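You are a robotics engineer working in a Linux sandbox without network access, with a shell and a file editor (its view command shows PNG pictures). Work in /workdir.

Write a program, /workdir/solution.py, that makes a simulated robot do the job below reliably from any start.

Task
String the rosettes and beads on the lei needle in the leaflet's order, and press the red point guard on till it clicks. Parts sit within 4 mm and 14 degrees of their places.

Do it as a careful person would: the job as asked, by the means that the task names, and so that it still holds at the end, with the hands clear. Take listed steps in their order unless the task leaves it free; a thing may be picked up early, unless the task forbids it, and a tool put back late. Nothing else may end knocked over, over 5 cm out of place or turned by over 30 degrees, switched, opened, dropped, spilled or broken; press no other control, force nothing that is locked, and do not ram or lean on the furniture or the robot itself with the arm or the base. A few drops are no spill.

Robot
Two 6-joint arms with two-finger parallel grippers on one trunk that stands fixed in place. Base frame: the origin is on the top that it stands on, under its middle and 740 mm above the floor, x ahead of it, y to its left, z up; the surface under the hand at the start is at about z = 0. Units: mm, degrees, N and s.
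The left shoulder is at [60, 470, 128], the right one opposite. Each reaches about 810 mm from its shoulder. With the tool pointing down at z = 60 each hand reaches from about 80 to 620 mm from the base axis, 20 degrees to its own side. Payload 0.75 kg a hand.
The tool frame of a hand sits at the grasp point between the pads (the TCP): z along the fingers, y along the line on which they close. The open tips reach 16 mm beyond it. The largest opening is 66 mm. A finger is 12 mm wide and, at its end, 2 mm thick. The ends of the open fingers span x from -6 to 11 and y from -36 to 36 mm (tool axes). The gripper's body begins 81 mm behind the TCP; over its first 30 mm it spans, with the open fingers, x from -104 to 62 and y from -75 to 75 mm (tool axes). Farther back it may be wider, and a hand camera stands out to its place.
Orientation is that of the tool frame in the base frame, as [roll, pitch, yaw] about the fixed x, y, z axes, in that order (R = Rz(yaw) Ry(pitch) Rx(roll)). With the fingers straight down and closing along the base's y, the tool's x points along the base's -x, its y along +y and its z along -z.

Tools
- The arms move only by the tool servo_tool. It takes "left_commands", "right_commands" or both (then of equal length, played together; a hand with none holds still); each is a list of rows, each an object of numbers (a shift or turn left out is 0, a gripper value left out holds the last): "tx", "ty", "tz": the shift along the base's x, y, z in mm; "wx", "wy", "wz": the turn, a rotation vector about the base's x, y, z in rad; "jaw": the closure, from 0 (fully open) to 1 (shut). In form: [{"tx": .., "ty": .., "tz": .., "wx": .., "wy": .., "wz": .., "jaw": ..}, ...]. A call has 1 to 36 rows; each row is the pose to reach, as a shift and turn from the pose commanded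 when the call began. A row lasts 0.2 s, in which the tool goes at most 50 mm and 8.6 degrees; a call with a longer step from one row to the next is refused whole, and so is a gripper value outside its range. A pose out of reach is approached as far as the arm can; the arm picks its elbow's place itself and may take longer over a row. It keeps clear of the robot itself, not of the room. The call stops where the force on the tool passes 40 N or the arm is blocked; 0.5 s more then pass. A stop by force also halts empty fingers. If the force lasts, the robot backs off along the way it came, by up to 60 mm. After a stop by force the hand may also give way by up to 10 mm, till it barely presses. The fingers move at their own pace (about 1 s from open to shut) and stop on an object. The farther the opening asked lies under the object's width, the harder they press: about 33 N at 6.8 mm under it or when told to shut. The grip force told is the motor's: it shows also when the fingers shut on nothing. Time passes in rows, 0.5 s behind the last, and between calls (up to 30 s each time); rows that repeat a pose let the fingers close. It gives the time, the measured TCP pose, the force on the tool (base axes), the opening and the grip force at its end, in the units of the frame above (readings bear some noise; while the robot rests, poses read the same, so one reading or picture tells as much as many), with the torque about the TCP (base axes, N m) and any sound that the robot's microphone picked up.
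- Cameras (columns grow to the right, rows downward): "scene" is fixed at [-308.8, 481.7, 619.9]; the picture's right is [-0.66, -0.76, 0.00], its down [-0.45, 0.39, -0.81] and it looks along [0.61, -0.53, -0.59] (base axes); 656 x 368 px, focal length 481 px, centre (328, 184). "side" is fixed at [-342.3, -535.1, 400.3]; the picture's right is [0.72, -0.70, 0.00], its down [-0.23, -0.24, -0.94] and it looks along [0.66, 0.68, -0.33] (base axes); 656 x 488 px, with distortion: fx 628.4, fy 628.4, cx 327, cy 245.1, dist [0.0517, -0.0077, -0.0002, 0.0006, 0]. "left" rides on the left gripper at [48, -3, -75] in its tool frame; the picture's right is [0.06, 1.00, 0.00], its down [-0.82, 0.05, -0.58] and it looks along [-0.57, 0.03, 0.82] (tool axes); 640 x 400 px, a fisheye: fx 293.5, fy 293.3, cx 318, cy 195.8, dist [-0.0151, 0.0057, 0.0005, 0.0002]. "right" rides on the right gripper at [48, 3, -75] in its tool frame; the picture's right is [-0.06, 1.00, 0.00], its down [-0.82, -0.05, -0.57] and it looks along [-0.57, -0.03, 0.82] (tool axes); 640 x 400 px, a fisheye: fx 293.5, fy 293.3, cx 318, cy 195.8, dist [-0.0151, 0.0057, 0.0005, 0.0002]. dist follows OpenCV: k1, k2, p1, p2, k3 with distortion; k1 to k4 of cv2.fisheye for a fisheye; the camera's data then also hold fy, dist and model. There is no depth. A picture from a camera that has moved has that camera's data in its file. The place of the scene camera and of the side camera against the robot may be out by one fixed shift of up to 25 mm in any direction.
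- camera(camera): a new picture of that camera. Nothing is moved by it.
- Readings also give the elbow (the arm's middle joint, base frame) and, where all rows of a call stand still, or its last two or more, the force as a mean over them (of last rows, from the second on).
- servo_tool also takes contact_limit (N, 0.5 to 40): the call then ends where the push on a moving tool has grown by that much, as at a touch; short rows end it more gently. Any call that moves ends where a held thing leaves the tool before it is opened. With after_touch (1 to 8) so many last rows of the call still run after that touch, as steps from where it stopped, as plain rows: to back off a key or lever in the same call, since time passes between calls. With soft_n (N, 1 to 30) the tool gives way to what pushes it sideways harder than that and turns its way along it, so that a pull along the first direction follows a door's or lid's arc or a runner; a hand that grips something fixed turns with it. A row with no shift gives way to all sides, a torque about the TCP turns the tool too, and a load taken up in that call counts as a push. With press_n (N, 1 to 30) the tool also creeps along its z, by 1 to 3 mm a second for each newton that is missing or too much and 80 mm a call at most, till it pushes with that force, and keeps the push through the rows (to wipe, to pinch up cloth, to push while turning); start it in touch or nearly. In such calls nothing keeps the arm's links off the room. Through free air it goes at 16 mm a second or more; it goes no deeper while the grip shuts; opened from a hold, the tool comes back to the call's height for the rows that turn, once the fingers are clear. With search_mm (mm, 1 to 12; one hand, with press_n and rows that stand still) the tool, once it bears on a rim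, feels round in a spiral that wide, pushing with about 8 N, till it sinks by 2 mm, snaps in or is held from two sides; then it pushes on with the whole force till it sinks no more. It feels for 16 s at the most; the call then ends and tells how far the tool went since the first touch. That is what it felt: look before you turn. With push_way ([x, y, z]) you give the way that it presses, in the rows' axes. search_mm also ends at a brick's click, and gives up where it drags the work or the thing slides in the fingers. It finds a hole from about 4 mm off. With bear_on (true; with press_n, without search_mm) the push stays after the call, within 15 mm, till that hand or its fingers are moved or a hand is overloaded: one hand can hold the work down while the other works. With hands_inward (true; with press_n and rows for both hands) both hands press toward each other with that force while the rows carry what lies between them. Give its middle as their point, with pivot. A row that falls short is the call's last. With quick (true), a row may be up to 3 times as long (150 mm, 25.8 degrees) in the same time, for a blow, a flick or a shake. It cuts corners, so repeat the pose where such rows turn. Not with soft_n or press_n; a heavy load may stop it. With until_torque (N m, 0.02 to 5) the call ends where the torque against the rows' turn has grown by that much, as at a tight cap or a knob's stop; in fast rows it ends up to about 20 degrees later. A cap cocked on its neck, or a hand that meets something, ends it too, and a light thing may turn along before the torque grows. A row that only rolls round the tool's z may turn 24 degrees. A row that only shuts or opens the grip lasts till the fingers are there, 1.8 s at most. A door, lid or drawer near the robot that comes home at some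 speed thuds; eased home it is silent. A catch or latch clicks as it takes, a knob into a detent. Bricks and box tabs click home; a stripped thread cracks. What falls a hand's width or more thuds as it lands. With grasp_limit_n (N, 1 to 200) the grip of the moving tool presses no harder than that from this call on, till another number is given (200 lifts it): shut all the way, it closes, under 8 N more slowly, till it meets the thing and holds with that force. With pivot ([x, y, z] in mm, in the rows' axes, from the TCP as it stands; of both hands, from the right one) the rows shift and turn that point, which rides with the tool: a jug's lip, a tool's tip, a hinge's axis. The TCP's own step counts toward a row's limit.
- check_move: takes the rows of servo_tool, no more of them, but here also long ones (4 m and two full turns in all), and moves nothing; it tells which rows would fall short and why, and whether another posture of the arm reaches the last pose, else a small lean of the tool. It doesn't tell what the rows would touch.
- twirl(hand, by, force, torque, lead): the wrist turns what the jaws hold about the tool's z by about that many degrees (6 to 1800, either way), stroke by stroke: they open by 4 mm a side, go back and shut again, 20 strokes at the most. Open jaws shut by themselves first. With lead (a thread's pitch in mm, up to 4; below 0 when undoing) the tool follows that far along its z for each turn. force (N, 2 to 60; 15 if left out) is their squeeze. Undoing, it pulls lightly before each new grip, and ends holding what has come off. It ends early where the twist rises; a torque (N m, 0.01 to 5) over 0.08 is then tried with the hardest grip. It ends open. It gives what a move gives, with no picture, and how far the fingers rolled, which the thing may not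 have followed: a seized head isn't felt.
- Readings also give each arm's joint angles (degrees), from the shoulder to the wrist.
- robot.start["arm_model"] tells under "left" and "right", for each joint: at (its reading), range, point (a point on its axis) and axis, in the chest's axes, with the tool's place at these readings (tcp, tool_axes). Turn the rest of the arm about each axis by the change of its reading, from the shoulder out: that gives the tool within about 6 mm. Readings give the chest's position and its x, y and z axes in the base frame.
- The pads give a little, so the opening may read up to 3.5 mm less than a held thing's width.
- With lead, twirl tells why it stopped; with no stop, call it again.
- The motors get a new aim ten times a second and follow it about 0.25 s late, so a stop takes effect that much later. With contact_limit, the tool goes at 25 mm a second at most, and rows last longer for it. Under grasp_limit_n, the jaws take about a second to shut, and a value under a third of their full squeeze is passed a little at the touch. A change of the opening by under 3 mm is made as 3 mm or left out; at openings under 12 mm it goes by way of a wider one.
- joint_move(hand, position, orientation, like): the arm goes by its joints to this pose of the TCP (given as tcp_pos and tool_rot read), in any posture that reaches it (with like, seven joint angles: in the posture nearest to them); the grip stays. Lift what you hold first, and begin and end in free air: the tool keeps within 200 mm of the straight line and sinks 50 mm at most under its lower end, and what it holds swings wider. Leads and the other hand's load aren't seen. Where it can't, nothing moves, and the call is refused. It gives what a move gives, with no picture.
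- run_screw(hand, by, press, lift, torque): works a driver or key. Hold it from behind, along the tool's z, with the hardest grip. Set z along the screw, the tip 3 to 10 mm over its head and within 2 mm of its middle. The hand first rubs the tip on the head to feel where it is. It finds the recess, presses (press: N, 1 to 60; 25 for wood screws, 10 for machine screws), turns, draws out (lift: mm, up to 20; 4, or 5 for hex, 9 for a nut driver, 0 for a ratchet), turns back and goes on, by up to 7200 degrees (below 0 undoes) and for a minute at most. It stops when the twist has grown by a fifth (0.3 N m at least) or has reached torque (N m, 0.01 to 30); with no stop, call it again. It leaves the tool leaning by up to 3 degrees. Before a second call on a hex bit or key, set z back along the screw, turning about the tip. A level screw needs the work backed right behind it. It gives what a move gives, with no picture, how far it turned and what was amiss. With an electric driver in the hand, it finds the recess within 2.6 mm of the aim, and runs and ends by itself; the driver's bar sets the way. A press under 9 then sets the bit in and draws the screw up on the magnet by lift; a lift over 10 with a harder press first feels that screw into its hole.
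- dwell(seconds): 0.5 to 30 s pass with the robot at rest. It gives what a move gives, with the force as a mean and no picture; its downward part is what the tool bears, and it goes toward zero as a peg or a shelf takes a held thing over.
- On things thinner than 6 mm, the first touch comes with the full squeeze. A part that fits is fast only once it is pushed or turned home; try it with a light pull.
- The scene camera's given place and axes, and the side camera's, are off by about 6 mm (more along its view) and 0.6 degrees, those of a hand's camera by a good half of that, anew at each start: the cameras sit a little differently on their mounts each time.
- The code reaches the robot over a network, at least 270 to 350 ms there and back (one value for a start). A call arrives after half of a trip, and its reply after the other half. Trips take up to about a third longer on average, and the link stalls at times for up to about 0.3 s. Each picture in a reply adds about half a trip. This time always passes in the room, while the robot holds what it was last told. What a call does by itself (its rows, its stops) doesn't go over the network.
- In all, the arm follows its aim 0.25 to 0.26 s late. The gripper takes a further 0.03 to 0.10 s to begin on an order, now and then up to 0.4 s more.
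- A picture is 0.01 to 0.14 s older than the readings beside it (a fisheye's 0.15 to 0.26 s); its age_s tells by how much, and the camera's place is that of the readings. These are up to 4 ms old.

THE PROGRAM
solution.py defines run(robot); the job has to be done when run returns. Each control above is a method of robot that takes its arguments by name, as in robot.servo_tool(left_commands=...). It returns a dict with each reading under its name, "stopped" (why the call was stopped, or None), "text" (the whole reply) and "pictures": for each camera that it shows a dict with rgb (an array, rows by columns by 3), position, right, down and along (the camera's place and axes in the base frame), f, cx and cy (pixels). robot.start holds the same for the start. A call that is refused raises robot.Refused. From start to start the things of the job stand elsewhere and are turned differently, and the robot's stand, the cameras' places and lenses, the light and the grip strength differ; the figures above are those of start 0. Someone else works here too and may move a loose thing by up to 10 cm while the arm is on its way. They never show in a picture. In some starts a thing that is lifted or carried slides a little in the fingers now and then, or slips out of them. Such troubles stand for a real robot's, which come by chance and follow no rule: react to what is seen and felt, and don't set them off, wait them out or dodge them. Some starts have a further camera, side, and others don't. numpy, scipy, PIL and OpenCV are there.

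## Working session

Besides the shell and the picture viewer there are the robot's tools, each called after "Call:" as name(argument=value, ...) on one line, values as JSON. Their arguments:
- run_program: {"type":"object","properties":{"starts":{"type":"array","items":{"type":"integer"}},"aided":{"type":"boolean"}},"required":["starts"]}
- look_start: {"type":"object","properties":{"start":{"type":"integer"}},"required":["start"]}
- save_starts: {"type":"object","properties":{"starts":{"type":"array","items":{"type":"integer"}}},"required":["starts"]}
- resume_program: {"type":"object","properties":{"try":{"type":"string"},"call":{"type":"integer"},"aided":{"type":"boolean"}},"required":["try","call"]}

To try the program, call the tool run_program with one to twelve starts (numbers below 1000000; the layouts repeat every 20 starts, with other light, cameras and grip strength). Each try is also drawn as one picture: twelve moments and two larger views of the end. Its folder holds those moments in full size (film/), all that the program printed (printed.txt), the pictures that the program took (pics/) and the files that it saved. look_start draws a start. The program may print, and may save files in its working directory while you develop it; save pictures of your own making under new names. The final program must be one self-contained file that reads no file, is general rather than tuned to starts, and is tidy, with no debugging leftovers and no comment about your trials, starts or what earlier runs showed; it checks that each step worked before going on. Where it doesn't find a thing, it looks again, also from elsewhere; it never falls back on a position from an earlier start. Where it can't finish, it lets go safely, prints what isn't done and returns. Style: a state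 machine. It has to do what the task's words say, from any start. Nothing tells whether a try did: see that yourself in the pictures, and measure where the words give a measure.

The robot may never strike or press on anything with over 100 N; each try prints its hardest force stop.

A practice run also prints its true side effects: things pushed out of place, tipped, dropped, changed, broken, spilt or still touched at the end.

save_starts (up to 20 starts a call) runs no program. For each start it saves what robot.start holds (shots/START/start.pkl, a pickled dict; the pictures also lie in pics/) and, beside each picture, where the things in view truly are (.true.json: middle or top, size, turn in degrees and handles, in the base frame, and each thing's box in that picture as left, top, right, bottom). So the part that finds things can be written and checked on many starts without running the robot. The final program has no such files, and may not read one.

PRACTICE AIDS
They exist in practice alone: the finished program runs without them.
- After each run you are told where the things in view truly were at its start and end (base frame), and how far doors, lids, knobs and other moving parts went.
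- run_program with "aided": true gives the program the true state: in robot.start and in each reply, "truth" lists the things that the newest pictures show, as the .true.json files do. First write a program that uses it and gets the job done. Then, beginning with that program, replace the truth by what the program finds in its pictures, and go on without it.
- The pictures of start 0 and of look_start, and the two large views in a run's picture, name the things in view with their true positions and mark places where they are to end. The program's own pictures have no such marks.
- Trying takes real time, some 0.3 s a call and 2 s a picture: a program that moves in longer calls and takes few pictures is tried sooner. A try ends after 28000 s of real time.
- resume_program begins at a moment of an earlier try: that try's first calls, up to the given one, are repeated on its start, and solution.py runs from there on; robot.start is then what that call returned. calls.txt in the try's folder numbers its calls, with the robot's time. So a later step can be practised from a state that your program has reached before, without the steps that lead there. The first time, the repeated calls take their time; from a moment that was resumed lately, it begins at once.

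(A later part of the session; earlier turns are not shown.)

Call:
run_program(starts=[123,127,125,121,142,148,150,132,133,134,136,135], aided=true)

```text
start 123: the program ran to its end; ended at 1368 s after 840 calls; force stops 0; side effects: none; picture: runs/039_start123/film.png
truly, at the start (base frame, mm): large black bead middle [196.0, -35.0, 20.0], turned -171.0 degrees; blue rosette middle [180.0, 335.0, 21.0], turned -90.0 degrees; purple bead middle [291.0, -185.0, 16.0], turned -131.0 degrees; pink rosette middle [180.0, 175.0, 21.0], turned -90.0 degrees; green bead middle [116.0, -227.0, 16.0], turned -31.0 degrees; white rosette middle [180.0, 255.0, 21.0], turned -90.0 degrees; large black bead middle [349.0, -244.0, 20.0], turned 166.0 degrees; pink rosette middle [270.0, 255.0, 21.0], turned -90.0 degrees; purple bead middle [290.0, -43.0, 16.0], turned -67.0 degrees; white rosette middle [270.0, 335.0, 21.0], turned -90.0 degrees; green bead middle [389.0, 49.0, 7.0], turned 14.0 degrees; blue rosette middle [270.0, 175.0, 21.0], turned -90.0 degrees; point guard middle [274.0, -108.0, 16.0], turned 125.0 degrees; lei leaflet middle [519.0, 52.0, 133.0], turned -90.0 degrees; lei needle board middle [245.0, 50.0, 12.0], turned -90.0 degrees; needle stand middle [210.0, 50.0, 103.0], turned -90.0 degrees
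truly, at the end (base frame, mm): large black bead middle [210.0, 51.0, 119.0], turned 175.0 degrees; blue rosette middle [210.0, 50.0, 178.0], turned -177.0 degrees; purple bead middle [209.0, 49.0, 72.0], turned 159.0 degrees; pink rosette middle [210.0, 50.0, 83.0], turned -87.0 degrees; green bead middle [210.0, 50.0, 94.0], turned 14.0 degrees; white rosette middle [210.0, 50.0, 156.0], turned 179.0 degrees; large black bead middle [210.0, 50.0, 46.0], turned 110.0 degrees; pink rosette middle [210.0, 50.0, 134.0], turned 5.0 degrees; purple bead middle [209.0, 51.0, 145.0], turned -140.0 degrees; white rosette middle [210.0, 50.0, 104.0], turned 8.0 degrees; green bead middle [210.0, 51.0, 167.0], turned 15.0 degrees; blue rosette middle [209.0, 50.0, 61.0], turned -8.0 degrees; point guard middle [210.0, 50.0, 198.0], turned -144.0 degrees; teal t-shirt middle [465.0, -506.0, 28.0], its own corners (two of the hem, then the upper outer ends) [[402.0, -488.0, 2.0], [431.0, -575.0, 2.0], [461.0, -602.0, 1.0], [421.0, -424.0, 1.0]], the middle of its top edge [565.0, -527.0, 2.0], 20% lying open; folded teal t-shirt middle [90.0, -675.0, 31.0], turned -89.0 degrees; folded teal t-shirt middle [100.0, -671.0, 10.0], turned -91.0 degrees
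The lei is strung and the point guard has clicked on.

start 127: the program ran to its end; ended at 1534 s after 908 calls; force stops 0; side effects: none; picture: runs/039_start127/film.png
truly, at the start (base frame, mm): large black bead middle [124.0, -216.0, 11.0], turned 55.0 degrees; blue rosette middle [230.0, 235.0, 21.0], turned -90.0 degrees; purple bead middle [180.0, 111.0, 16.0], turned -137.0 degrees; pink rosette middle [230.0, 75.0, 21.0], turned -90.0 degrees; green bead middle [149.0, -369.0, 9.0], turned -163.0 degrees; white rosette middle [230.0, 155.0, 21.0], turned -90.0 degrees; large black bead middle [110.0, -59.0, 11.0], turned 124.0 degrees; pink rosette middle [320.0, 155.0, 21.0], turned -90.0 degrees; purple bead middle [379.0, -160.0, 16.0], turned 103.0 degrees; white rosette middle [320.0, 235.0, 21.0], turned -90.0 degrees; green bead middle [373.0, 38.0, 16.0], turned 145.0 degrees; blue rosette middle [320.0, 75.0, 21.0], turned -90.0 degrees; point guard middle [334.0, -214.0, 16.0], turned 140.0 degrees; lei leaflet middle [556.0, 25.0, 133.0], turned -95.0 degrees; needle stand middle [260.0, -50.0, 103.0], turned -90.0 degrees; lei needle board middle [295.0, -50.0, 12.0], turned -90.0 degrees
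truly, at the end (base frame, mm): large black bead middle [259.0, -49.0, 46.0], turned 85.0 degrees; blue rosette middle [260.0, -49.0, 61.0], turned 6.0 degrees; purple bead middle [260.0, -50.0, 72.0], turned -153.0 degrees; pink rosette middle [260.0, -49.0, 83.0], turned -85.0 degrees; green bead middle [259.0, -49.0, 167.0], turned -141.0 degrees; white rosette middle [260.0, -50.0, 104.0], turned -87.0 degrees; large black bead middle [259.0, -50.0, 119.0], turned 18.0 degrees; pink rosette middle [260.0, -50.0, 134.0], turned 4.0 degrees; purple bead middle [259.0, -50.0, 145.0], turned 40.0 degrees; white rosette middle [260.0, -49.0, 156.0], turned 1.0 degrees; green bead middle [260.0, -50.0, 94.0], turned -156.0 degrees; blue rosette middle [260.0, -49.0, 178.0], turned 3.0 degrees; point guard middle [260.0, -49.0, 198.0], turned 173.0 degrees; teal t-shirt middle [515.0, -606.0, 28.0], its own corners (two of the hem, then the upper outer ends) [[452.0, -588.0, 2.0], [481.0, -675.0, 2.0], [511.0, -702.0, 1.0], [471.0, -524.0, 1.0]], the middle of its top edge [615.0, -627.0, 2.0], 20% lying open; folded teal t-shirt middle [140.0, -775.0, 31.0], turned -89.0 degrees
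The lei is strung and the point guard has clicked on.

start 125: the program ran to its end; ended at 1510 s after 889 calls; force stops 0; side effects: none; picture: runs/039_start125/film.png
truly, at the start (base frame, mm): large black bead middle [284.0, -320.0, 20.0], turned -108.0 degrees; blue rosette middle [180.0, 285.0, 21.0], turned -90.0 degrees; purple bead middle [84.0, 131.0, 7.0], turned 125.0 degrees; pink rosette middle [180.0, 125.0, 21.0], turned -90.0 degrees; green bead middle [154.0, -317.0, 16.0], turned -97.0 degrees; white rosette middle [180.0, 205.0, 21.0], turned -90.0 degrees; large black bead middle [334.0, -273.0, 20.0], turned 25.0 degrees; pink rosette middle [270.0, 205.0, 21.0], turned -90.0 degrees; purple bead middle [368.0, -163.0, 16.0], turned -47.0 degrees; white rosette middle [270.0, 285.0, 21.0], turned -90.0 degrees; green bead middle [345.0, 48.0, 16.0], turned -77.0 degrees; blue rosette middle [270.0, 125.0, 21.0], turned -90.0 degrees; point guard middle [291.0, 38.0, 16.0], turned 32.0 degrees; lei leaflet middle [508.0, -83.0, 133.0], turned -93.0 degrees; lei needle board middle [245.0, 0.0, 12.0], turned -90.0 degrees; needle stand middle [210.0, 0.0, 103.0], turned -90.0 degrees
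truly, at the end (base frame, mm): large black bead middle [209.0, 1.0, 119.0], turned 176.0 degrees; blue rosette middle [209.0, 2.0, 178.0], turned -180.0 degrees; purple bead middle [209.0, 1.0, 145.0], turned 122.0 degrees; pink rosette middle [209.0, 1.0, 83.0], turned -87.0 degrees; green bead middle [210.0, 2.0, 167.0], turned 106.0 degrees; white rosette middle [209.0, 2.0, 156.0], turned -179.0 degrees; large black bead middle [210.0, 1.0, 46.0], turned -22.0 degrees; pink rosette middle [209.0, 2.0, 134.0], turned 7.0 degrees; purple bead middle [209.0, 1.0, 72.0], turned 22.0 degrees; white rosette middle [209.0, 2.0, 104.0], turned 7.0 degrees; green bead middle [209.0, 2.0, 94.0], turned -9.0 degrees; blue rosette middle [210.0, 1.0, 61.0], turned 5.0 degrees; point guard middle [209.0, 1.0, 198.0], turned 139.0 degrees; teal t-shirt middle [465.0, -556.0, 28.0], its own corners (two of the hem, then the upper outer ends) [[402.0, -538.0, 2.0], [431.0, -625.0, 2.0], [461.0, -652.0, 1.0], [421.0, -474.0, 1.0]], the middle of its top edge [565.0, -577.0, 2.0], 20% lying open; folded teal t-shirt middle [90.0, -725.0, 31.0], turned -89.0 degrees; folded teal t-shirt middle [100.0, -721.0, 10.0], turned -91.0 degrees
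The lei is strung and the point guard has clicked on.

start 121: the program ran to its end; ended at 1436 s after 829 calls; force stops 0; side effects: none; picture: runs/039_start121/film.png
truly, at the start (base frame, mm): large black bead middle [260.0, -324.0, 20.0], turned 178.0 degrees; blue rosette middle [230.0, 185.0, 21.0], turned -90.0 degrees; purple bead middle [327.0, -453.0, 7.0], turned 57.0 degrees; pink rosette middle [230.0, 25.0, 21.0], turned -90.0 degrees; green bead middle [204.0, -455.0, 7.0], turned -148.0 degrees; white rosette middle [230.0, 105.0, 21.0], turned -90.0 degrees; large black bead middle [282.0, -401.0, 20.0], turned 93.0 degrees; pink rosette middle [320.0, 105.0, 21.0], turned -90.0 degrees; purple bead middle [394.0, -68.0, 16.0], turned 31.0 degrees; white rosette middle [320.0, 185.0, 21.0], turned -90.0 degrees; green bead middle [339.0, -261.0, 16.0], turned -116.0 degrees; blue rosette middle [320.0, 25.0, 21.0], turned -90.0 degrees; point guard middle [343.0, -98.0, 16.0], turned 85.0 degrees; needle stand middle [260.0, -100.0, 103.0], turned -90.0 degrees; lei needle board middle [295.0, -100.0, 12.0], turned -90.0 degrees; lei leaflet middle [557.0, -145.0, 133.0], turned -93.0 degrees
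truly, at the end (base frame, mm): large black bead middle [260.0, -99.0, 46.0], turned -123.0 degrees; blue rosette middle [260.0, -100.0, 61.0], turned 177.0 degrees; purple bead middle [261.0, -100.0, 145.0], turned -12.0 degrees; pink rosette middle [261.0, -100.0, 134.0], turned -92.0 degrees; green bead middle [260.0, -99.0, 167.0], turned -17.0 degrees; white rosette middle [260.0, -100.0, 156.0], turned 179.0 degrees; large black bead middle [260.0, -99.0, 119.0], turned 12.0 degrees; pink rosette middle [260.0, -100.0, 83.0], turned 9.0 degrees; purple bead middle [260.0, -100.0, 72.0], turned -44.0 degrees; white rosette middle [260.0, -100.0, 104.0], turned -3.0 degrees; green bead middle [261.0, -100.0, 94.0], turned 161.0 degrees; blue rosette middle [261.0, -100.0, 178.0], turned -2.0 degrees; point guard middle [260.0, -100.0, 198.0], turned 111.0 degrees; teal t-shirt middle [515.0, -656.0, 28.0], its own corners (two of the hem, then the upper outer ends) [[452.0, -638.0, 2.0], [481.0, -725.0, 2.0], [511.0, -752.0, 1.0], [471.0, -574.0, 1.0]], the middle of its top edge [615.0, -677.0, 2.0], 20% lying open
The lei is strung and the point guard has clicked on.

start 142: the program ran to its end; ended at 1402 s after 840 calls; force stops 0; side effects: none; picture: runs/039_start142/film.png
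truly, at the start (base frame, mm): large black bead middle [125.0, -100.0, 20.0], turned 176.0 degrees; blue rosette middle [180.0, 285.0, 21.0], turned -90.0 degrees; purple bead middle [119.0, -171.0, 16.0], turned -128.0 degrees; pink rosette middle [180.0, 125.0, 21.0], turned -90.0 degrees; green bead middle [138.0, -265.0, 16.0], turned 48.0 degrees; white rosette middle [180.0, 205.0, 21.0], turned -90.0 degrees; large black bead middle [303.0, -313.0, 20.0], turned 49.0 degrees; pink rosette middle [270.0, 205.0, 21.0], turned -90.0 degrees; purple bead middle [287.0, -148.0, 16.0], turned 96.0 degrees; white rosette middle [270.0, 285.0, 21.0], turned -90.0 degrees; green bead middle [372.0, -94.0, 16.0], turned -106.0 degrees; blue rosette middle [270.0, 125.0, 21.0], turned -90.0 degrees; point guard middle [338.0, -46.0, 16.0], turned 77.0 degrees; lei leaflet middle [512.0, 97.0, 133.0], turned -94.0 degrees; lei needle board middle [245.0, 0.0, 12.0], turned -90.0 degrees; needle stand middle [210.0, 0.0, 103.0], turned -90.0 degrees
truly, at the end (base frame, mm): large black bead middle [210.0, 0.0, 119.0], turned 83.0 degrees; blue rosette middle [209.0, 1.0, 178.0], turned 179.0 degrees; purple bead middle [209.0, 1.0, 72.0], turned -107.0 degrees; pink rosette middle [209.0, 1.0, 83.0], turned -81.0 degrees; green bead middle [210.0, 1.0, 94.0], turned -97.0 degrees; white rosette middle [209.0, 1.0, 156.0], turned -180.0 degrees; large black bead middle [209.0, 1.0, 46.0], turned -24.0 degrees; pink rosette middle [209.0, 1.0, 134.0], turned 4.0 degrees; purple bead middle [208.0, 1.0, 145.0], turned 15.0 degrees; white rosette middle [209.0, 1.0, 104.0], turned 5.0 degrees; green bead middle [208.0, 1.0, 167.0], turned -75.0 degrees; blue rosette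 middle [209.0, 1.0, 61.0], turned 5.0 degrees; point guard middle [209.0, 1.0, 198.0], turned 137.0 degrees; teal t-shirt middle [465.0, -556.0, 28.0], its own corners (two of the hem, then the upper outer ends) [[402.0, -538.0, 2.0], [431.0, -625.0, 2.0], [461.0, -652.0, 1.0], [421.0, -474.0, 1.0]], the middle of its top edge [565.0, -577.0, 2.0], 20% lying open; folded teal t-shirt middle [90.0, -725.0, 31.0], turned -89.0 degrees
The lei is strung and the point guard has clicked on.

start 148: the program ran to its end; ended at 1472 s after 885 calls; force stops 0; side effects: none; picture: runs/039_start148/film.png
truly, at the start (base frame, mm): large black bead middle [204.0, -164.0, 20.0], turned -95.0 degrees; blue rosette middle [230.0, 235.0, 21.0], turned -90.0 degrees; purple bead middle [154.0, -65.0, 9.0], turned 91.0 degrees; pink rosette middle [230.0, 75.0, 21.0], turned -90.0 degrees; green bead middle [265.0, -295.0, 16.0], turned -77.0 degrees; white rosette middle [230.0, 155.0, 21.0], turned -90.0 degrees; large black bead middle [146.0, -159.0, 11.0], turned -13.0 degrees; pink rosette middle [320.0, 155.0, 21.0], turned -90.0 degrees; purple bead middle [353.0, -110.0, 16.0], turned -26.0 degrees; white rosette middle [320.0, 235.0, 21.0], turned -90.0 degrees; green bead middle [378.0, 23.0, 16.0], turned 128.0 degrees; blue rosette middle [320.0, 75.0, 21.0], turned -90.0 degrees; point guard middle [328.0, -250.0, 16.0], turned -88.0 degrees; needle stand middle [260.0, -50.0, 103.0], turned -90.0 degrees; lei needle board middle [295.0, -50.0, 12.0], turned -90.0 degrees; lei leaflet middle [573.0, 7.0, 133.0], turned -90.0 degrees
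truly, at the end (base frame, mm): large black bead middle [260.0, -49.0, 46.0], turned -71.0 degrees; blue rosette middle [259.0, -49.0, 61.0], turned 8.0 degrees; purple bead middle [260.0, -50.0, 145.0], turned -46.0 degrees; pink rosette middle [260.0, -50.0, 83.0], turned -90.0 degrees; green bead middle [259.0, -50.0, 94.0], turned -18.0 degrees; white rosette middle [259.0, -50.0, 104.0], turned -87.0 degrees; large black bead middle [259.0, -50.0, 119.0], turned 20.0 degrees; pink rosette middle [260.0, -50.0, 134.0], turned 5.0 degrees; purple bead middle [260.0, -50.0, 72.0], turned -120.0 degrees; white rosette middle [260.0, -50.0, 156.0], turned 5.0 degrees; green bead middle [260.0, -50.0, 167.0], turned -177.0 degrees; blue rosette middle [260.0, -50.0, 178.0], turned 3.0 degrees; point guard middle [260.0, -50.0, 198.0], turned -128.0 degrees; teal t-shirt middle [515.0, -606.0, 28.0], its own corners (two of the hem, then the upper outer ends) [[452.0, -588.0, 2.0], [481.0, -675.0, 2.0], [511.0, -702.0, 1.0], [471.0, -524.0, 1.0]], the middle of its top edge [615.0, -627.0, 2.0], 20% lying open; folded teal t-shirt middle [140.0, -775.0, 31.0], turned -89.0 degrees
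The lei is strung and the point guard has clicked on.

start 150: the program ran to its end; ended at 1432 s after 838 calls; force stops 0; side effects: none; picture: runs/039_start150/film.png
truly, at the start (base frame, mm): large black bead middle [279.0, -36.0, 20.0], turned -148.0 degrees; blue rosette middle [280.0, 335.0, 21.0], turned -90.0 degrees; purple bead middle [323.0, -83.0, 16.0], turned -19.0 degrees; pink rosette middle [280.0, 175.0, 21.0], turned -90.0 degrees; green bead middle [267.0, -301.0, 7.0], turned -38.0 degrees; white rosette middle [280.0, 255.0, 21.0], turned -90.0 degrees; large black bead middle [445.0, -190.0, 20.0], turned 97.0 degrees; pink rosette middle [370.0, 255.0, 21.0], turned -90.0 degrees; purple bead middle [380.0, -71.0, 16.0], turned -13.0 degrees; white rosette middle [370.0, 335.0, 21.0], turned -90.0 degrees; green bead middle [412.0, 72.0, 16.0], turned 146.0 degrees; blue rosette middle [370.0, 175.0, 21.0], turned -90.0 degrees; point guard middle [418.0, -9.0, 16.0], turned -104.0 degrees; needle stand middle [310.0, 50.0, 103.0], turned -90.0 degrees; lei needle board middle [345.0, 50.0, 12.0], turned -90.0 degrees; lei leaflet middle [618.0, 20.0, 133.0], turned -94.0 degrees
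truly, at the end (base frame, mm): large black bead middle [309.0, 50.0, 46.0], turned -175.0 degrees; blue rosette middle [309.0, 50.0, 178.0], turned 2.0 degrees; purple bead middle [309.0, 50.0, 72.0], turned 43.0 degrees; pink rosette middle [309.0, 50.0, 83.0], turned -90.0 degrees; green bead middle [309.0, 50.0, 167.0], turned 130.0 degrees; white rosette middle [310.0, 50.0, 156.0], turned 4.0 degrees; large black bead middle [309.0, 50.0, 119.0], turned 85.0 degrees; pink rosette middle [309.0, 51.0, 134.0], turned 3.0 degrees; purple bead middle [309.0, 50.0, 145.0], turned 41.0 degrees; white rosette middle [309.0, 50.0, 104.0], turned 8.0 degrees; green bead middle [309.0, 50.0, 94.0], turned -150.0 degrees; blue rosette middle [310.0, 51.0, 61.0], turned 8.0 degrees; point guard middle [309.0, 50.0, 198.0], turned -95.0 degrees; folded teal t-shirt middle [190.0, -675.0, 31.0], turned -89.0 degrees; folded teal t-shirt middle [200.0, -671.0, 10.0], turned -91.0 degrees; teal t-shirt middle [565.0, -506.0, 28.0], its own corners (two of the hem, then the upper outer ends) [[502.0, -488.0, 2.0], [531.0, -575.0, 2.0], [561.0, -602.0, 1.0], [521.0, -424.0, 1.0]], the middle of its top edge [665.0, -527.0, 2.0], 20% lying open
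The lei is strung and the point guard has clicked on.

start 132: the program ran to its end; ended at 1550 s after 928 calls; force stops 0; side effects: none; picture: runs/039_start132/film.png
truly, at the start (base frame, mm): large black bead middle [176.0, 63.0, 20.0], turned 162.0 degrees; blue rosette middle [230.0, 335.0, 21.0], turned -90.0 degrees; purple bead middle [151.0, -59.0, 7.0], turned -46.0 degrees; pink rosette middle [230.0, 175.0, 21.0], turned -90.0 degrees; green bead middle [146.0, -268.0, 9.0], turned -102.0 degrees; white rosette middle [230.0, 255.0, 21.0], turned -90.0 degrees; large black bead middle [151.0, -7.0, 11.0], turned 65.0 degrees; pink rosette middle [320.0, 255.0, 21.0], turned -90.0 degrees; purple bead middle [396.0, 71.0, 16.0], turned 136.0 degrees; white rosette middle [320.0, 335.0, 21.0], turned -90.0 degrees; green bead middle [376.0, 222.0, 16.0], turned -49.0 degrees; blue rosette middle [320.0, 175.0, 21.0], turned -90.0 degrees; point guard middle [418.0, -168.0, 16.0], turned -6.0 degrees; needle stand middle [260.0, 50.0, 103.0], turned -90.0 degrees; lei needle board middle [295.0, 50.0, 12.0], turned -90.0 degrees; lei leaflet middle [561.0, 138.0, 133.0], turned -95.0 degrees
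truly, at the end (base frame, mm): large black bead middle [260.0, 51.0, 46.0], turned 168.0 degrees; blue rosette middle [260.0, 50.0, 178.0], turned -179.0 degrees; purple bead middle [260.0, 50.0, 72.0], turned 155.0 degrees; pink rosette middle [260.0, 50.0, 83.0], turned -85.0 degrees; green bead middle [259.0, 50.0, 167.0], turned -118.0 degrees; white rosette middle [260.0, 50.0, 156.0], turned 5.0 degrees; large black bead middle [260.0, 50.0, 119.0], turned -163.0 degrees; pink rosette middle [260.0, 50.0, 134.0], turned 4.0 degrees; purple bead middle [259.0, 51.0, 145.0], turned -165.0 degrees; white rosette middle [260.0, 51.0, 104.0], turned 8.0 degrees; green bead middle [260.0, 50.0, 94.0], turned 24.0 degrees; blue rosette middle [260.0, 51.0, 61.0], turned 7.0 degrees; point guard middle [260.0, 51.0, 198.0], turned -164.0 degrees; teal t-shirt middle [515.0, -506.0, 28.0], its own corners (two of the hem, then the upper outer ends) [[452.0, -488.0, 2.0], [481.0, -575.0, 2.0], [511.0, -602.0, 1.0], [471.0, -424.0, 1.0]], the middle of its top edge [615.0, -527.0, 2.0], 20% lying open; folded teal t-shirt middle [140.0, -675.0, 31.0], turned -89.0 degrees; folded teal t-shirt middle [150.0, -671.0, 10.0], turned -91.0 degrees
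The lei is strung and the point guard has clicked on.

start 133: the program ran to its end; ended at 1470 s after 958 calls; force stops 0; side effects: none; picture: runs/039_start133/film.png
truly, at the start (base frame, mm): large black bead middle [332.0, -358.0, 20.0], turned 150.0 degrees; blue rosette middle [280.0, 185.0, 21.0], turned -90.0 degrees; purple bead middle [230.0, -182.0, 16.0], turned 88.0 degrees; pink rosette middle [280.0, 25.0, 21.0], turned -90.0 degrees; green bead middle [199.0, -490.0, 7.0], turned -2.0 degrees; white rosette middle [280.0, 105.0, 21.0], turned -90.0 degrees; large black bead middle [223.0, -273.0, 20.0], turned 128.0 degrees; pink rosette middle [370.0, 105.0, 21.0], turned -90.0 degrees; purple bead middle [486.0, -151.0, 7.0], turned 18.0 degrees; white rosette middle [370.0, 185.0, 21.0], turned -90.0 degrees; green bead middle [453.0, -248.0, 16.0], turned -112.0 degrees; blue rosette middle [370.0, 25.0, 21.0], turned -90.0 degrees; point guard middle [403.0, -88.0, 16.0], turned -7.0 degrees; needle stand middle [310.0, -100.0, 103.0], turned -90.0 degrees; lei needle board middle [345.0, -100.0, 12.0], turned -90.0 degrees; lei leaflet middle [620.0, -58.0, 133.0], turned -90.0 degrees
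truly, at the end (base frame, mm): large black bead middle [310.0, -100.0, 119.0], turned -74.0 degrees; blue rosette middle [310.0, -100.0, 178.0], turned -127.0 degrees; purple bead middle [310.0, -100.0, 72.0], turned 89.0 degrees; pink rosette middle [309.0, -99.0, 83.0], turned -85.0 degrees; green bead middle [310.0, -101.0, 167.0], turned 137.0 degrees; white rosette middle [310.0, -100.0, 104.0], turned -85.0 degrees; large black bead middle [310.0, -99.0, 46.0], turned 177.0 degrees; pink rosette middle [309.0, -100.0, 134.0], turned -85.0 degrees; purple bead middle [310.0, -100.0, 145.0], turned 23.0 degrees; white rosette middle [310.0, -101.0, 156.0], turned -109.0 degrees; green bead middle [310.0, -100.0, 94.0], turned 174.0 degrees; blue rosette middle [310.0, -100.0, 61.0], turned -78.0 degrees; point guard middle [310.0, -100.0, 198.0], turned -150.0 degrees; teal t-shirt middle [565.0, -656.0, 28.0], its own corners (two of the hem, then the upper outer ends) [[502.0, -638.0, 2.0], [531.0, -725.0, 2.0], [561.0, -752.0, 1.0], [521.0, -574.0, 1.0]], the middle of its top edge [665.0, -677.0, 2.0], 20% lying open
The lei is strung and the point guard has clicked on.

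start 134: the program ran to its end; ended at 1394 s after 812 calls; force stops 0; side effects: none; picture: runs/039_start134/film.png
truly, at the start (base frame, mm): large black bead middle [340.0, -265.0, 11.0], turned 124.0 degrees; blue rosette middle [130.0, 285.0, 21.0], turned -90.0 degrees; purple bead middle [87.0, -109.0, 16.0], turned 178.0 degrees; pink rosette middle [130.0, 125.0, 21.0], turned -90.0 degrees; green bead middle [115.0, -264.0, 16.0], turned -112.0 degrees; white rosette middle [130.0, 205.0, 21.0], turned -90.0 degrees; large black bead middle [281.0, -261.0, 20.0], turned 115.0 degrees; pink rosette middle [220.0, 205.0, 21.0], turned -90.0 degrees; purple bead middle [314.0, 24.0, 16.0], turned 172.0 degrees; white rosette middle [220.0, 285.0, 21.0], turned -90.0 degrees; green bead middle [256.0, -29.0, 16.0], turned 12.0 degrees; blue rosette middle [220.0, 125.0, 21.0], turned -90.0 degrees; point guard middle [235.0, -185.0, 16.0], turned 162.0 degrees; lei leaflet middle [462.0, 106.0, 133.0], turned -85.0 degrees; lei needle board middle [195.0, 0.0, 12.0], turned -90.0 degrees; needle stand middle [160.0, 0.0, 103.0], turned -90.0 degrees
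truly, at the end (base frame, mm): large black bead middle [159.0, 1.0, 119.0], turned -31.0 degrees; blue rosette middle [160.0, 0.0, 178.0], turned -179.0 degrees; purple bead middle [160.0, 0.0, 145.0], turned 85.0 degrees; pink rosette middle [160.0, 1.0, 83.0], turned -85.0 degrees; green bead middle [160.0, 0.0, 94.0], turned 47.0 degrees; white rosette middle [160.0, 0.0, 104.0], turned -88.0 degrees; large black bead middle [160.0, 1.0, 46.0], turned 37.0 degrees; pink rosette middle [160.0, 0.0, 134.0], turned 4.0 degrees; purple bead middle [160.0, 0.0, 72.0], turned -138.0 degrees; white rosette middle [160.0, 0.0, 156.0], turned -177.0 degrees; green bead middle [159.0, 0.0, 167.0], turned -66.0 degrees; blue rosette middle [160.0, 1.0, 61.0], turned 5.0 degrees; point guard middle [160.0, 0.0, 198.0], turned -166.0 degrees; teal t-shirt middle [415.0, -556.0, 28.0], its own corners (two of the hem, then the upper outer ends) [[352.0, -538.0, 2.0], [381.0, -625.0, 2.0], [411.0, -652.0, 1.0], [371.0, -474.0, 1.0]], the middle of its top edge [515.0, -577.0, 2.0], 20% lying open
The lei is strung and the point guard has clicked on.

start 136: the program ran to its end; ended at 2162 s after 1168 calls; force stops 0; side effects: strung green1 on the floor; picture: runs/039_start136/film.png
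truly, at the start (base frame, mm): large black bead middle [228.0, -161.0, 20.0], turned 131.0 degrees; blue rosette middle [180.0, 335.0, 21.0], turned -90.0 degrees; purple bead middle [227.0, -40.0, 16.0], turned -72.0 degrees; pink rosette middle [180.0, 175.0, 21.0], turned -90.0 degrees; green bead middle [-3.0, -270.0, 7.0], turned -154.0 degrees; white rosette middle [180.0, 255.0, 21.0], turned -90.0 degrees; large black bead middle [277.0, -212.0, 20.0], turned 46.0 degrees; pink rosette middle [270.0, 255.0, 21.0], turned -90.0 degrees; purple bead middle [358.0, -60.0, 16.0], turned 37.0 degrees; white rosette middle [270.0, 335.0, 21.0], turned -90.0 degrees; green bead middle [330.0, 104.0, 16.0], turned -166.0 degrees; blue rosette middle [270.0, 175.0, 21.0], turned -90.0 degrees; point guard middle [401.0, 155.0, 7.0], turned -4.0 degrees; needle stand middle [210.0, 50.0, 103.0], turned -90.0 degrees; lei needle board middle [245.0, 50.0, 12.0], turned -90.0 degrees; lei leaflet middle [513.0, 13.0, 133.0], turned -91.0 degrees
truly, at the end (base frame, mm): large black bead middle [210.0, 51.0, 119.0], turned 44.0 degrees; blue rosette middle [180.0, 335.0, 21.0], turned -90.0 degrees; purple bead middle [211.0, 51.0, 72.0], turned -48.0 degrees; pink rosette middle [211.0, 51.0, 83.0], turned -94.0 degrees; green bead middle [-931.0, -776.0, -731.0], turned -58.0 degrees; white rosette middle [210.0, 50.0, 156.0], turned -177.0 degrees; large black bead middle [210.0, 51.0, 46.0], turned -34.0 degrees; pink rosette middle [210.0, 50.0, 134.0], turned 4.0 degrees; purple bead middle [210.0, 50.0, 145.0], turned 62.0 degrees; white rosette middle [210.0, 50.0, 104.0], turned 3.0 degrees; green bead middle [210.0, 50.0, 94.0], turned -84.0 degrees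; blue rosette middle [211.0, 51.0, 61.0], turned 6.0 degrees; point guard middle [401.0, 155.0, 7.0], turned -4.0 degrees; teal t-shirt middle [465.0, -506.0, 28.0], its own corners (two of the hem, then the upper outer ends) [[402.0, -488.0, 2.0], [431.0, -575.0, 2.0], [461.0, -602.0, 1.0], [421.0, -424.0, 1.0]], the middle of its top edge [565.0, -527.0, 2.0], 20% lying open; folded teal t-shirt middle [90.0, -675.0, 31.0], turned -89.0 degrees; folded teal t-shirt middle [100.0, -671.0, 10.0], turned -91.0 degrees
Not done: stringing the green bead, stringing the blue rosette, stringing the point guard, pressing the point guard home.

start 135: the program ran to its end; ended at 1444 s after 840 calls; force stops 0; side effects: none; picture: runs/039_start135/film.png
truly, at the start (base frame, mm): large black bead middle [472.0, -227.0, 20.0], turned -166.0 degrees; blue rosette middle [280.0, 335.0, 21.0], turned -90.0 degrees; purple bead middle [205.0, -134.0, 7.0], turned -127.0 degrees; pink rosette middle [280.0, 175.0, 21.0], turned -90.0 degrees; green bead middle [152.0, -266.0, 7.0], turned 15.0 degrees; white rosette middle [280.0, 255.0, 21.0], turned -90.0 degrees; large black bead middle [358.0, -304.0, 11.0], turned -156.0 degrees; pink rosette middle [370.0, 255.0, 21.0], turned -90.0 degrees; purple bead middle [408.0, 95.0, 16.0], turned 81.0 degrees; white rosette middle [370.0, 335.0, 21.0], turned -90.0 degrees; green bead middle [359.0, -52.0, 16.0], turned -151.0 degrees; blue rosette middle [370.0, 175.0, 21.0], turned -90.0 degrees; point guard middle [355.0, -156.0, 16.0], turned -176.0 degrees; needle stand middle [310.0, 50.0, 103.0], turned -90.0 degrees; lei needle board middle [345.0, 50.0, 12.0], turned -90.0 degrees; lei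 leaflet middle [596.0, 21.0, 133.0], turned -90.0 degrees
truly, at the end (base frame, mm): large black bead middle [308.0, 50.0, 46.0], turned 161.0 degrees; blue rosette middle [308.0, 51.0, 61.0], turned 6.0 degrees; purple bead middle [309.0, 50.0, 145.0], turned -90.0 degrees; pink rosette middle [309.0, 51.0, 134.0], turned -87.0 degrees; white rosette middle [308.0, 50.0, 156.0], turned 4.0 degrees; large black bead middle [308.0, 51.0, 119.0], turned 157.0 degrees; pink rosette middle [308.0, 51.0, 83.0], turned 3.0 degrees; purple bead middle [308.0, 50.0, 72.0], turned 145.0 degrees; white rosette middle [308.0, 51.0, 104.0], turned 3.0 degrees; green bead middle [308.0, 51.0, 94.0], turned -132.0 degrees; blue rosette middle [308.0, 50.0, 178.0], turned 2.0 degrees; point guard middle [308.0, 51.0, 198.0], turned -120.0 degrees; folded teal t-shirt middle [190.0, -675.0, 31.0], turned -89.0 degrees; folded teal t-shirt middle [200.0, -671.0, 10.0], turned -91.0 degrees; teal t-shirt middle [565.0, -506.0, 28.0], its own corners (two of the hem, then the upper outer ends) [[502.0, -488.0, 2.0], [531.0, -575.0, 2.0], [561.0, -602.0, 1.0], [521.0, -424.0, 1.0]], the middle of its top edge [665.0, -527.0, 2.0], 20% lying open
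The lei is strung and the point guard has clicked on.
```

```bash
cd /workdir; ls; ls runs | tail -20; grep -h ">>> \(Setback\|The .* slipped\|Not\)\|OOR" runs/039_*/out.txt | head -50; wc -l src/*.py
```

```text
dev
pics
runs
shots
solution.py
src
start0
tools
view
037_start125
037_start126
037_start127
037_start128
037_start129
037_start130
037_start131
038_start125
039_start121
039_start123
039_start125
039_start127
039_start132
039_start133
039_start134
039_start135
039_start136
039_start142
039_start148
039_start150
>>> Setback: the left hand could not be steered down.
>>> Setback: the point guard has not clicked.
>>> Setback: the left hand could not be steered down.
    OOR ["right hand out of reach, approached as far as the arm can: row 2 (row 2: the arm would meet the robot's body; short by 13.0 mm and 0.0 degrees)"] [ 36.  -8. 142.   7.  76.  10.]
    OOR ["right hand out of reach, approached as far as the arm can: row 1 (row 1: the arm would meet the robot's body; short by 10.0 mm and 0.0 degrees)"] [ 36.  -8. 142.   7.  76.  10.]
    OOR ["right hand out of reach, approached as far as the arm can: row 1 (row 1: the arm would meet the robot's body; short by 11.0 mm and 0.0 degrees)"] [ 36.  -8. 142.   7.  76.  10.]
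    OOR ["right hand out of reach, approached as far as the arm can: row 1 (row 1: the arm would meet the robot's body; short by 10.0 mm and 0.0 degrees)"] [ 36.  -9. 142.   7.  77.  10.]
>>> Setback: the right arm was stopped in row 7 (right hand): the held thing left the tool; the commanded pose is now the measured one.
>>> The point guard has slipped out of the fingers.
>>> Setback: the purple bead is no longer where it was.
>>> Setback: the green bead is no longer where it was.
>>> Setback: the right arm was stopped in row 16 (right hand): the held thing left the tool; the commanded pose is now the measured one.
>>> The green bead has slipped out of the fingers.
>>> Setback: the right arm was stopped in row 4 (right hand): the held thing left the tool; the commanded pose is now the measured one.
>>> The green bead has slipped out of the fingers.
>>> Setback: the right arm was stopped in row 5 (right hand): the held thing left the tool; the commanded pose is now the measured one.
>>> The green bead has slipped out of the fingers.
>>> Setback: the right arm was stopped in row 13 (right hand): the held thing left the tool; the commanded pose is now the measured one.
>>> The purple bead has slipped out of the fingers.
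>>> Setback: the right arm was stopped in row 21 (right hand): the held thing left the tool; the commanded pose is now the measured one.
>>> The green bead has slipped out of the fingers.
>>> Setback: the green bead is not in sight.
>>> Setback: the green bead is not in sight.
>>> Setback: the green bead is not in sight.
>>> Setback: the green bead is not in sight.
>>> Setback: the green bead is not in sight.
>>> Setback: the green bead is not in sight.
>>> Setback: the green bead is not in sight.
>>> Setback: the green bead is not in sight.
>>> Setback: the green bead is not in sight.
>>> Setback: the green bead is not in sight.
>>> Setback: the green bead is not in sight.
>>> Setback: the green bead is not in sight.
>>> Not done: stringing the green bead, stringing the blue rosette, stringing the point guard, pressing the point guard home.
>>> Setback: the purple bead does not go over the needle's point.
  190 src/a_geom.py
  156 src/b_view.py
  101 src/c_room.py
  195 src/d_arm.py
  150 src/e_survey.py
  233 src/f_parts.py
   96 src/g_plan.py
  544 src/h_job.py
 1665 total
```

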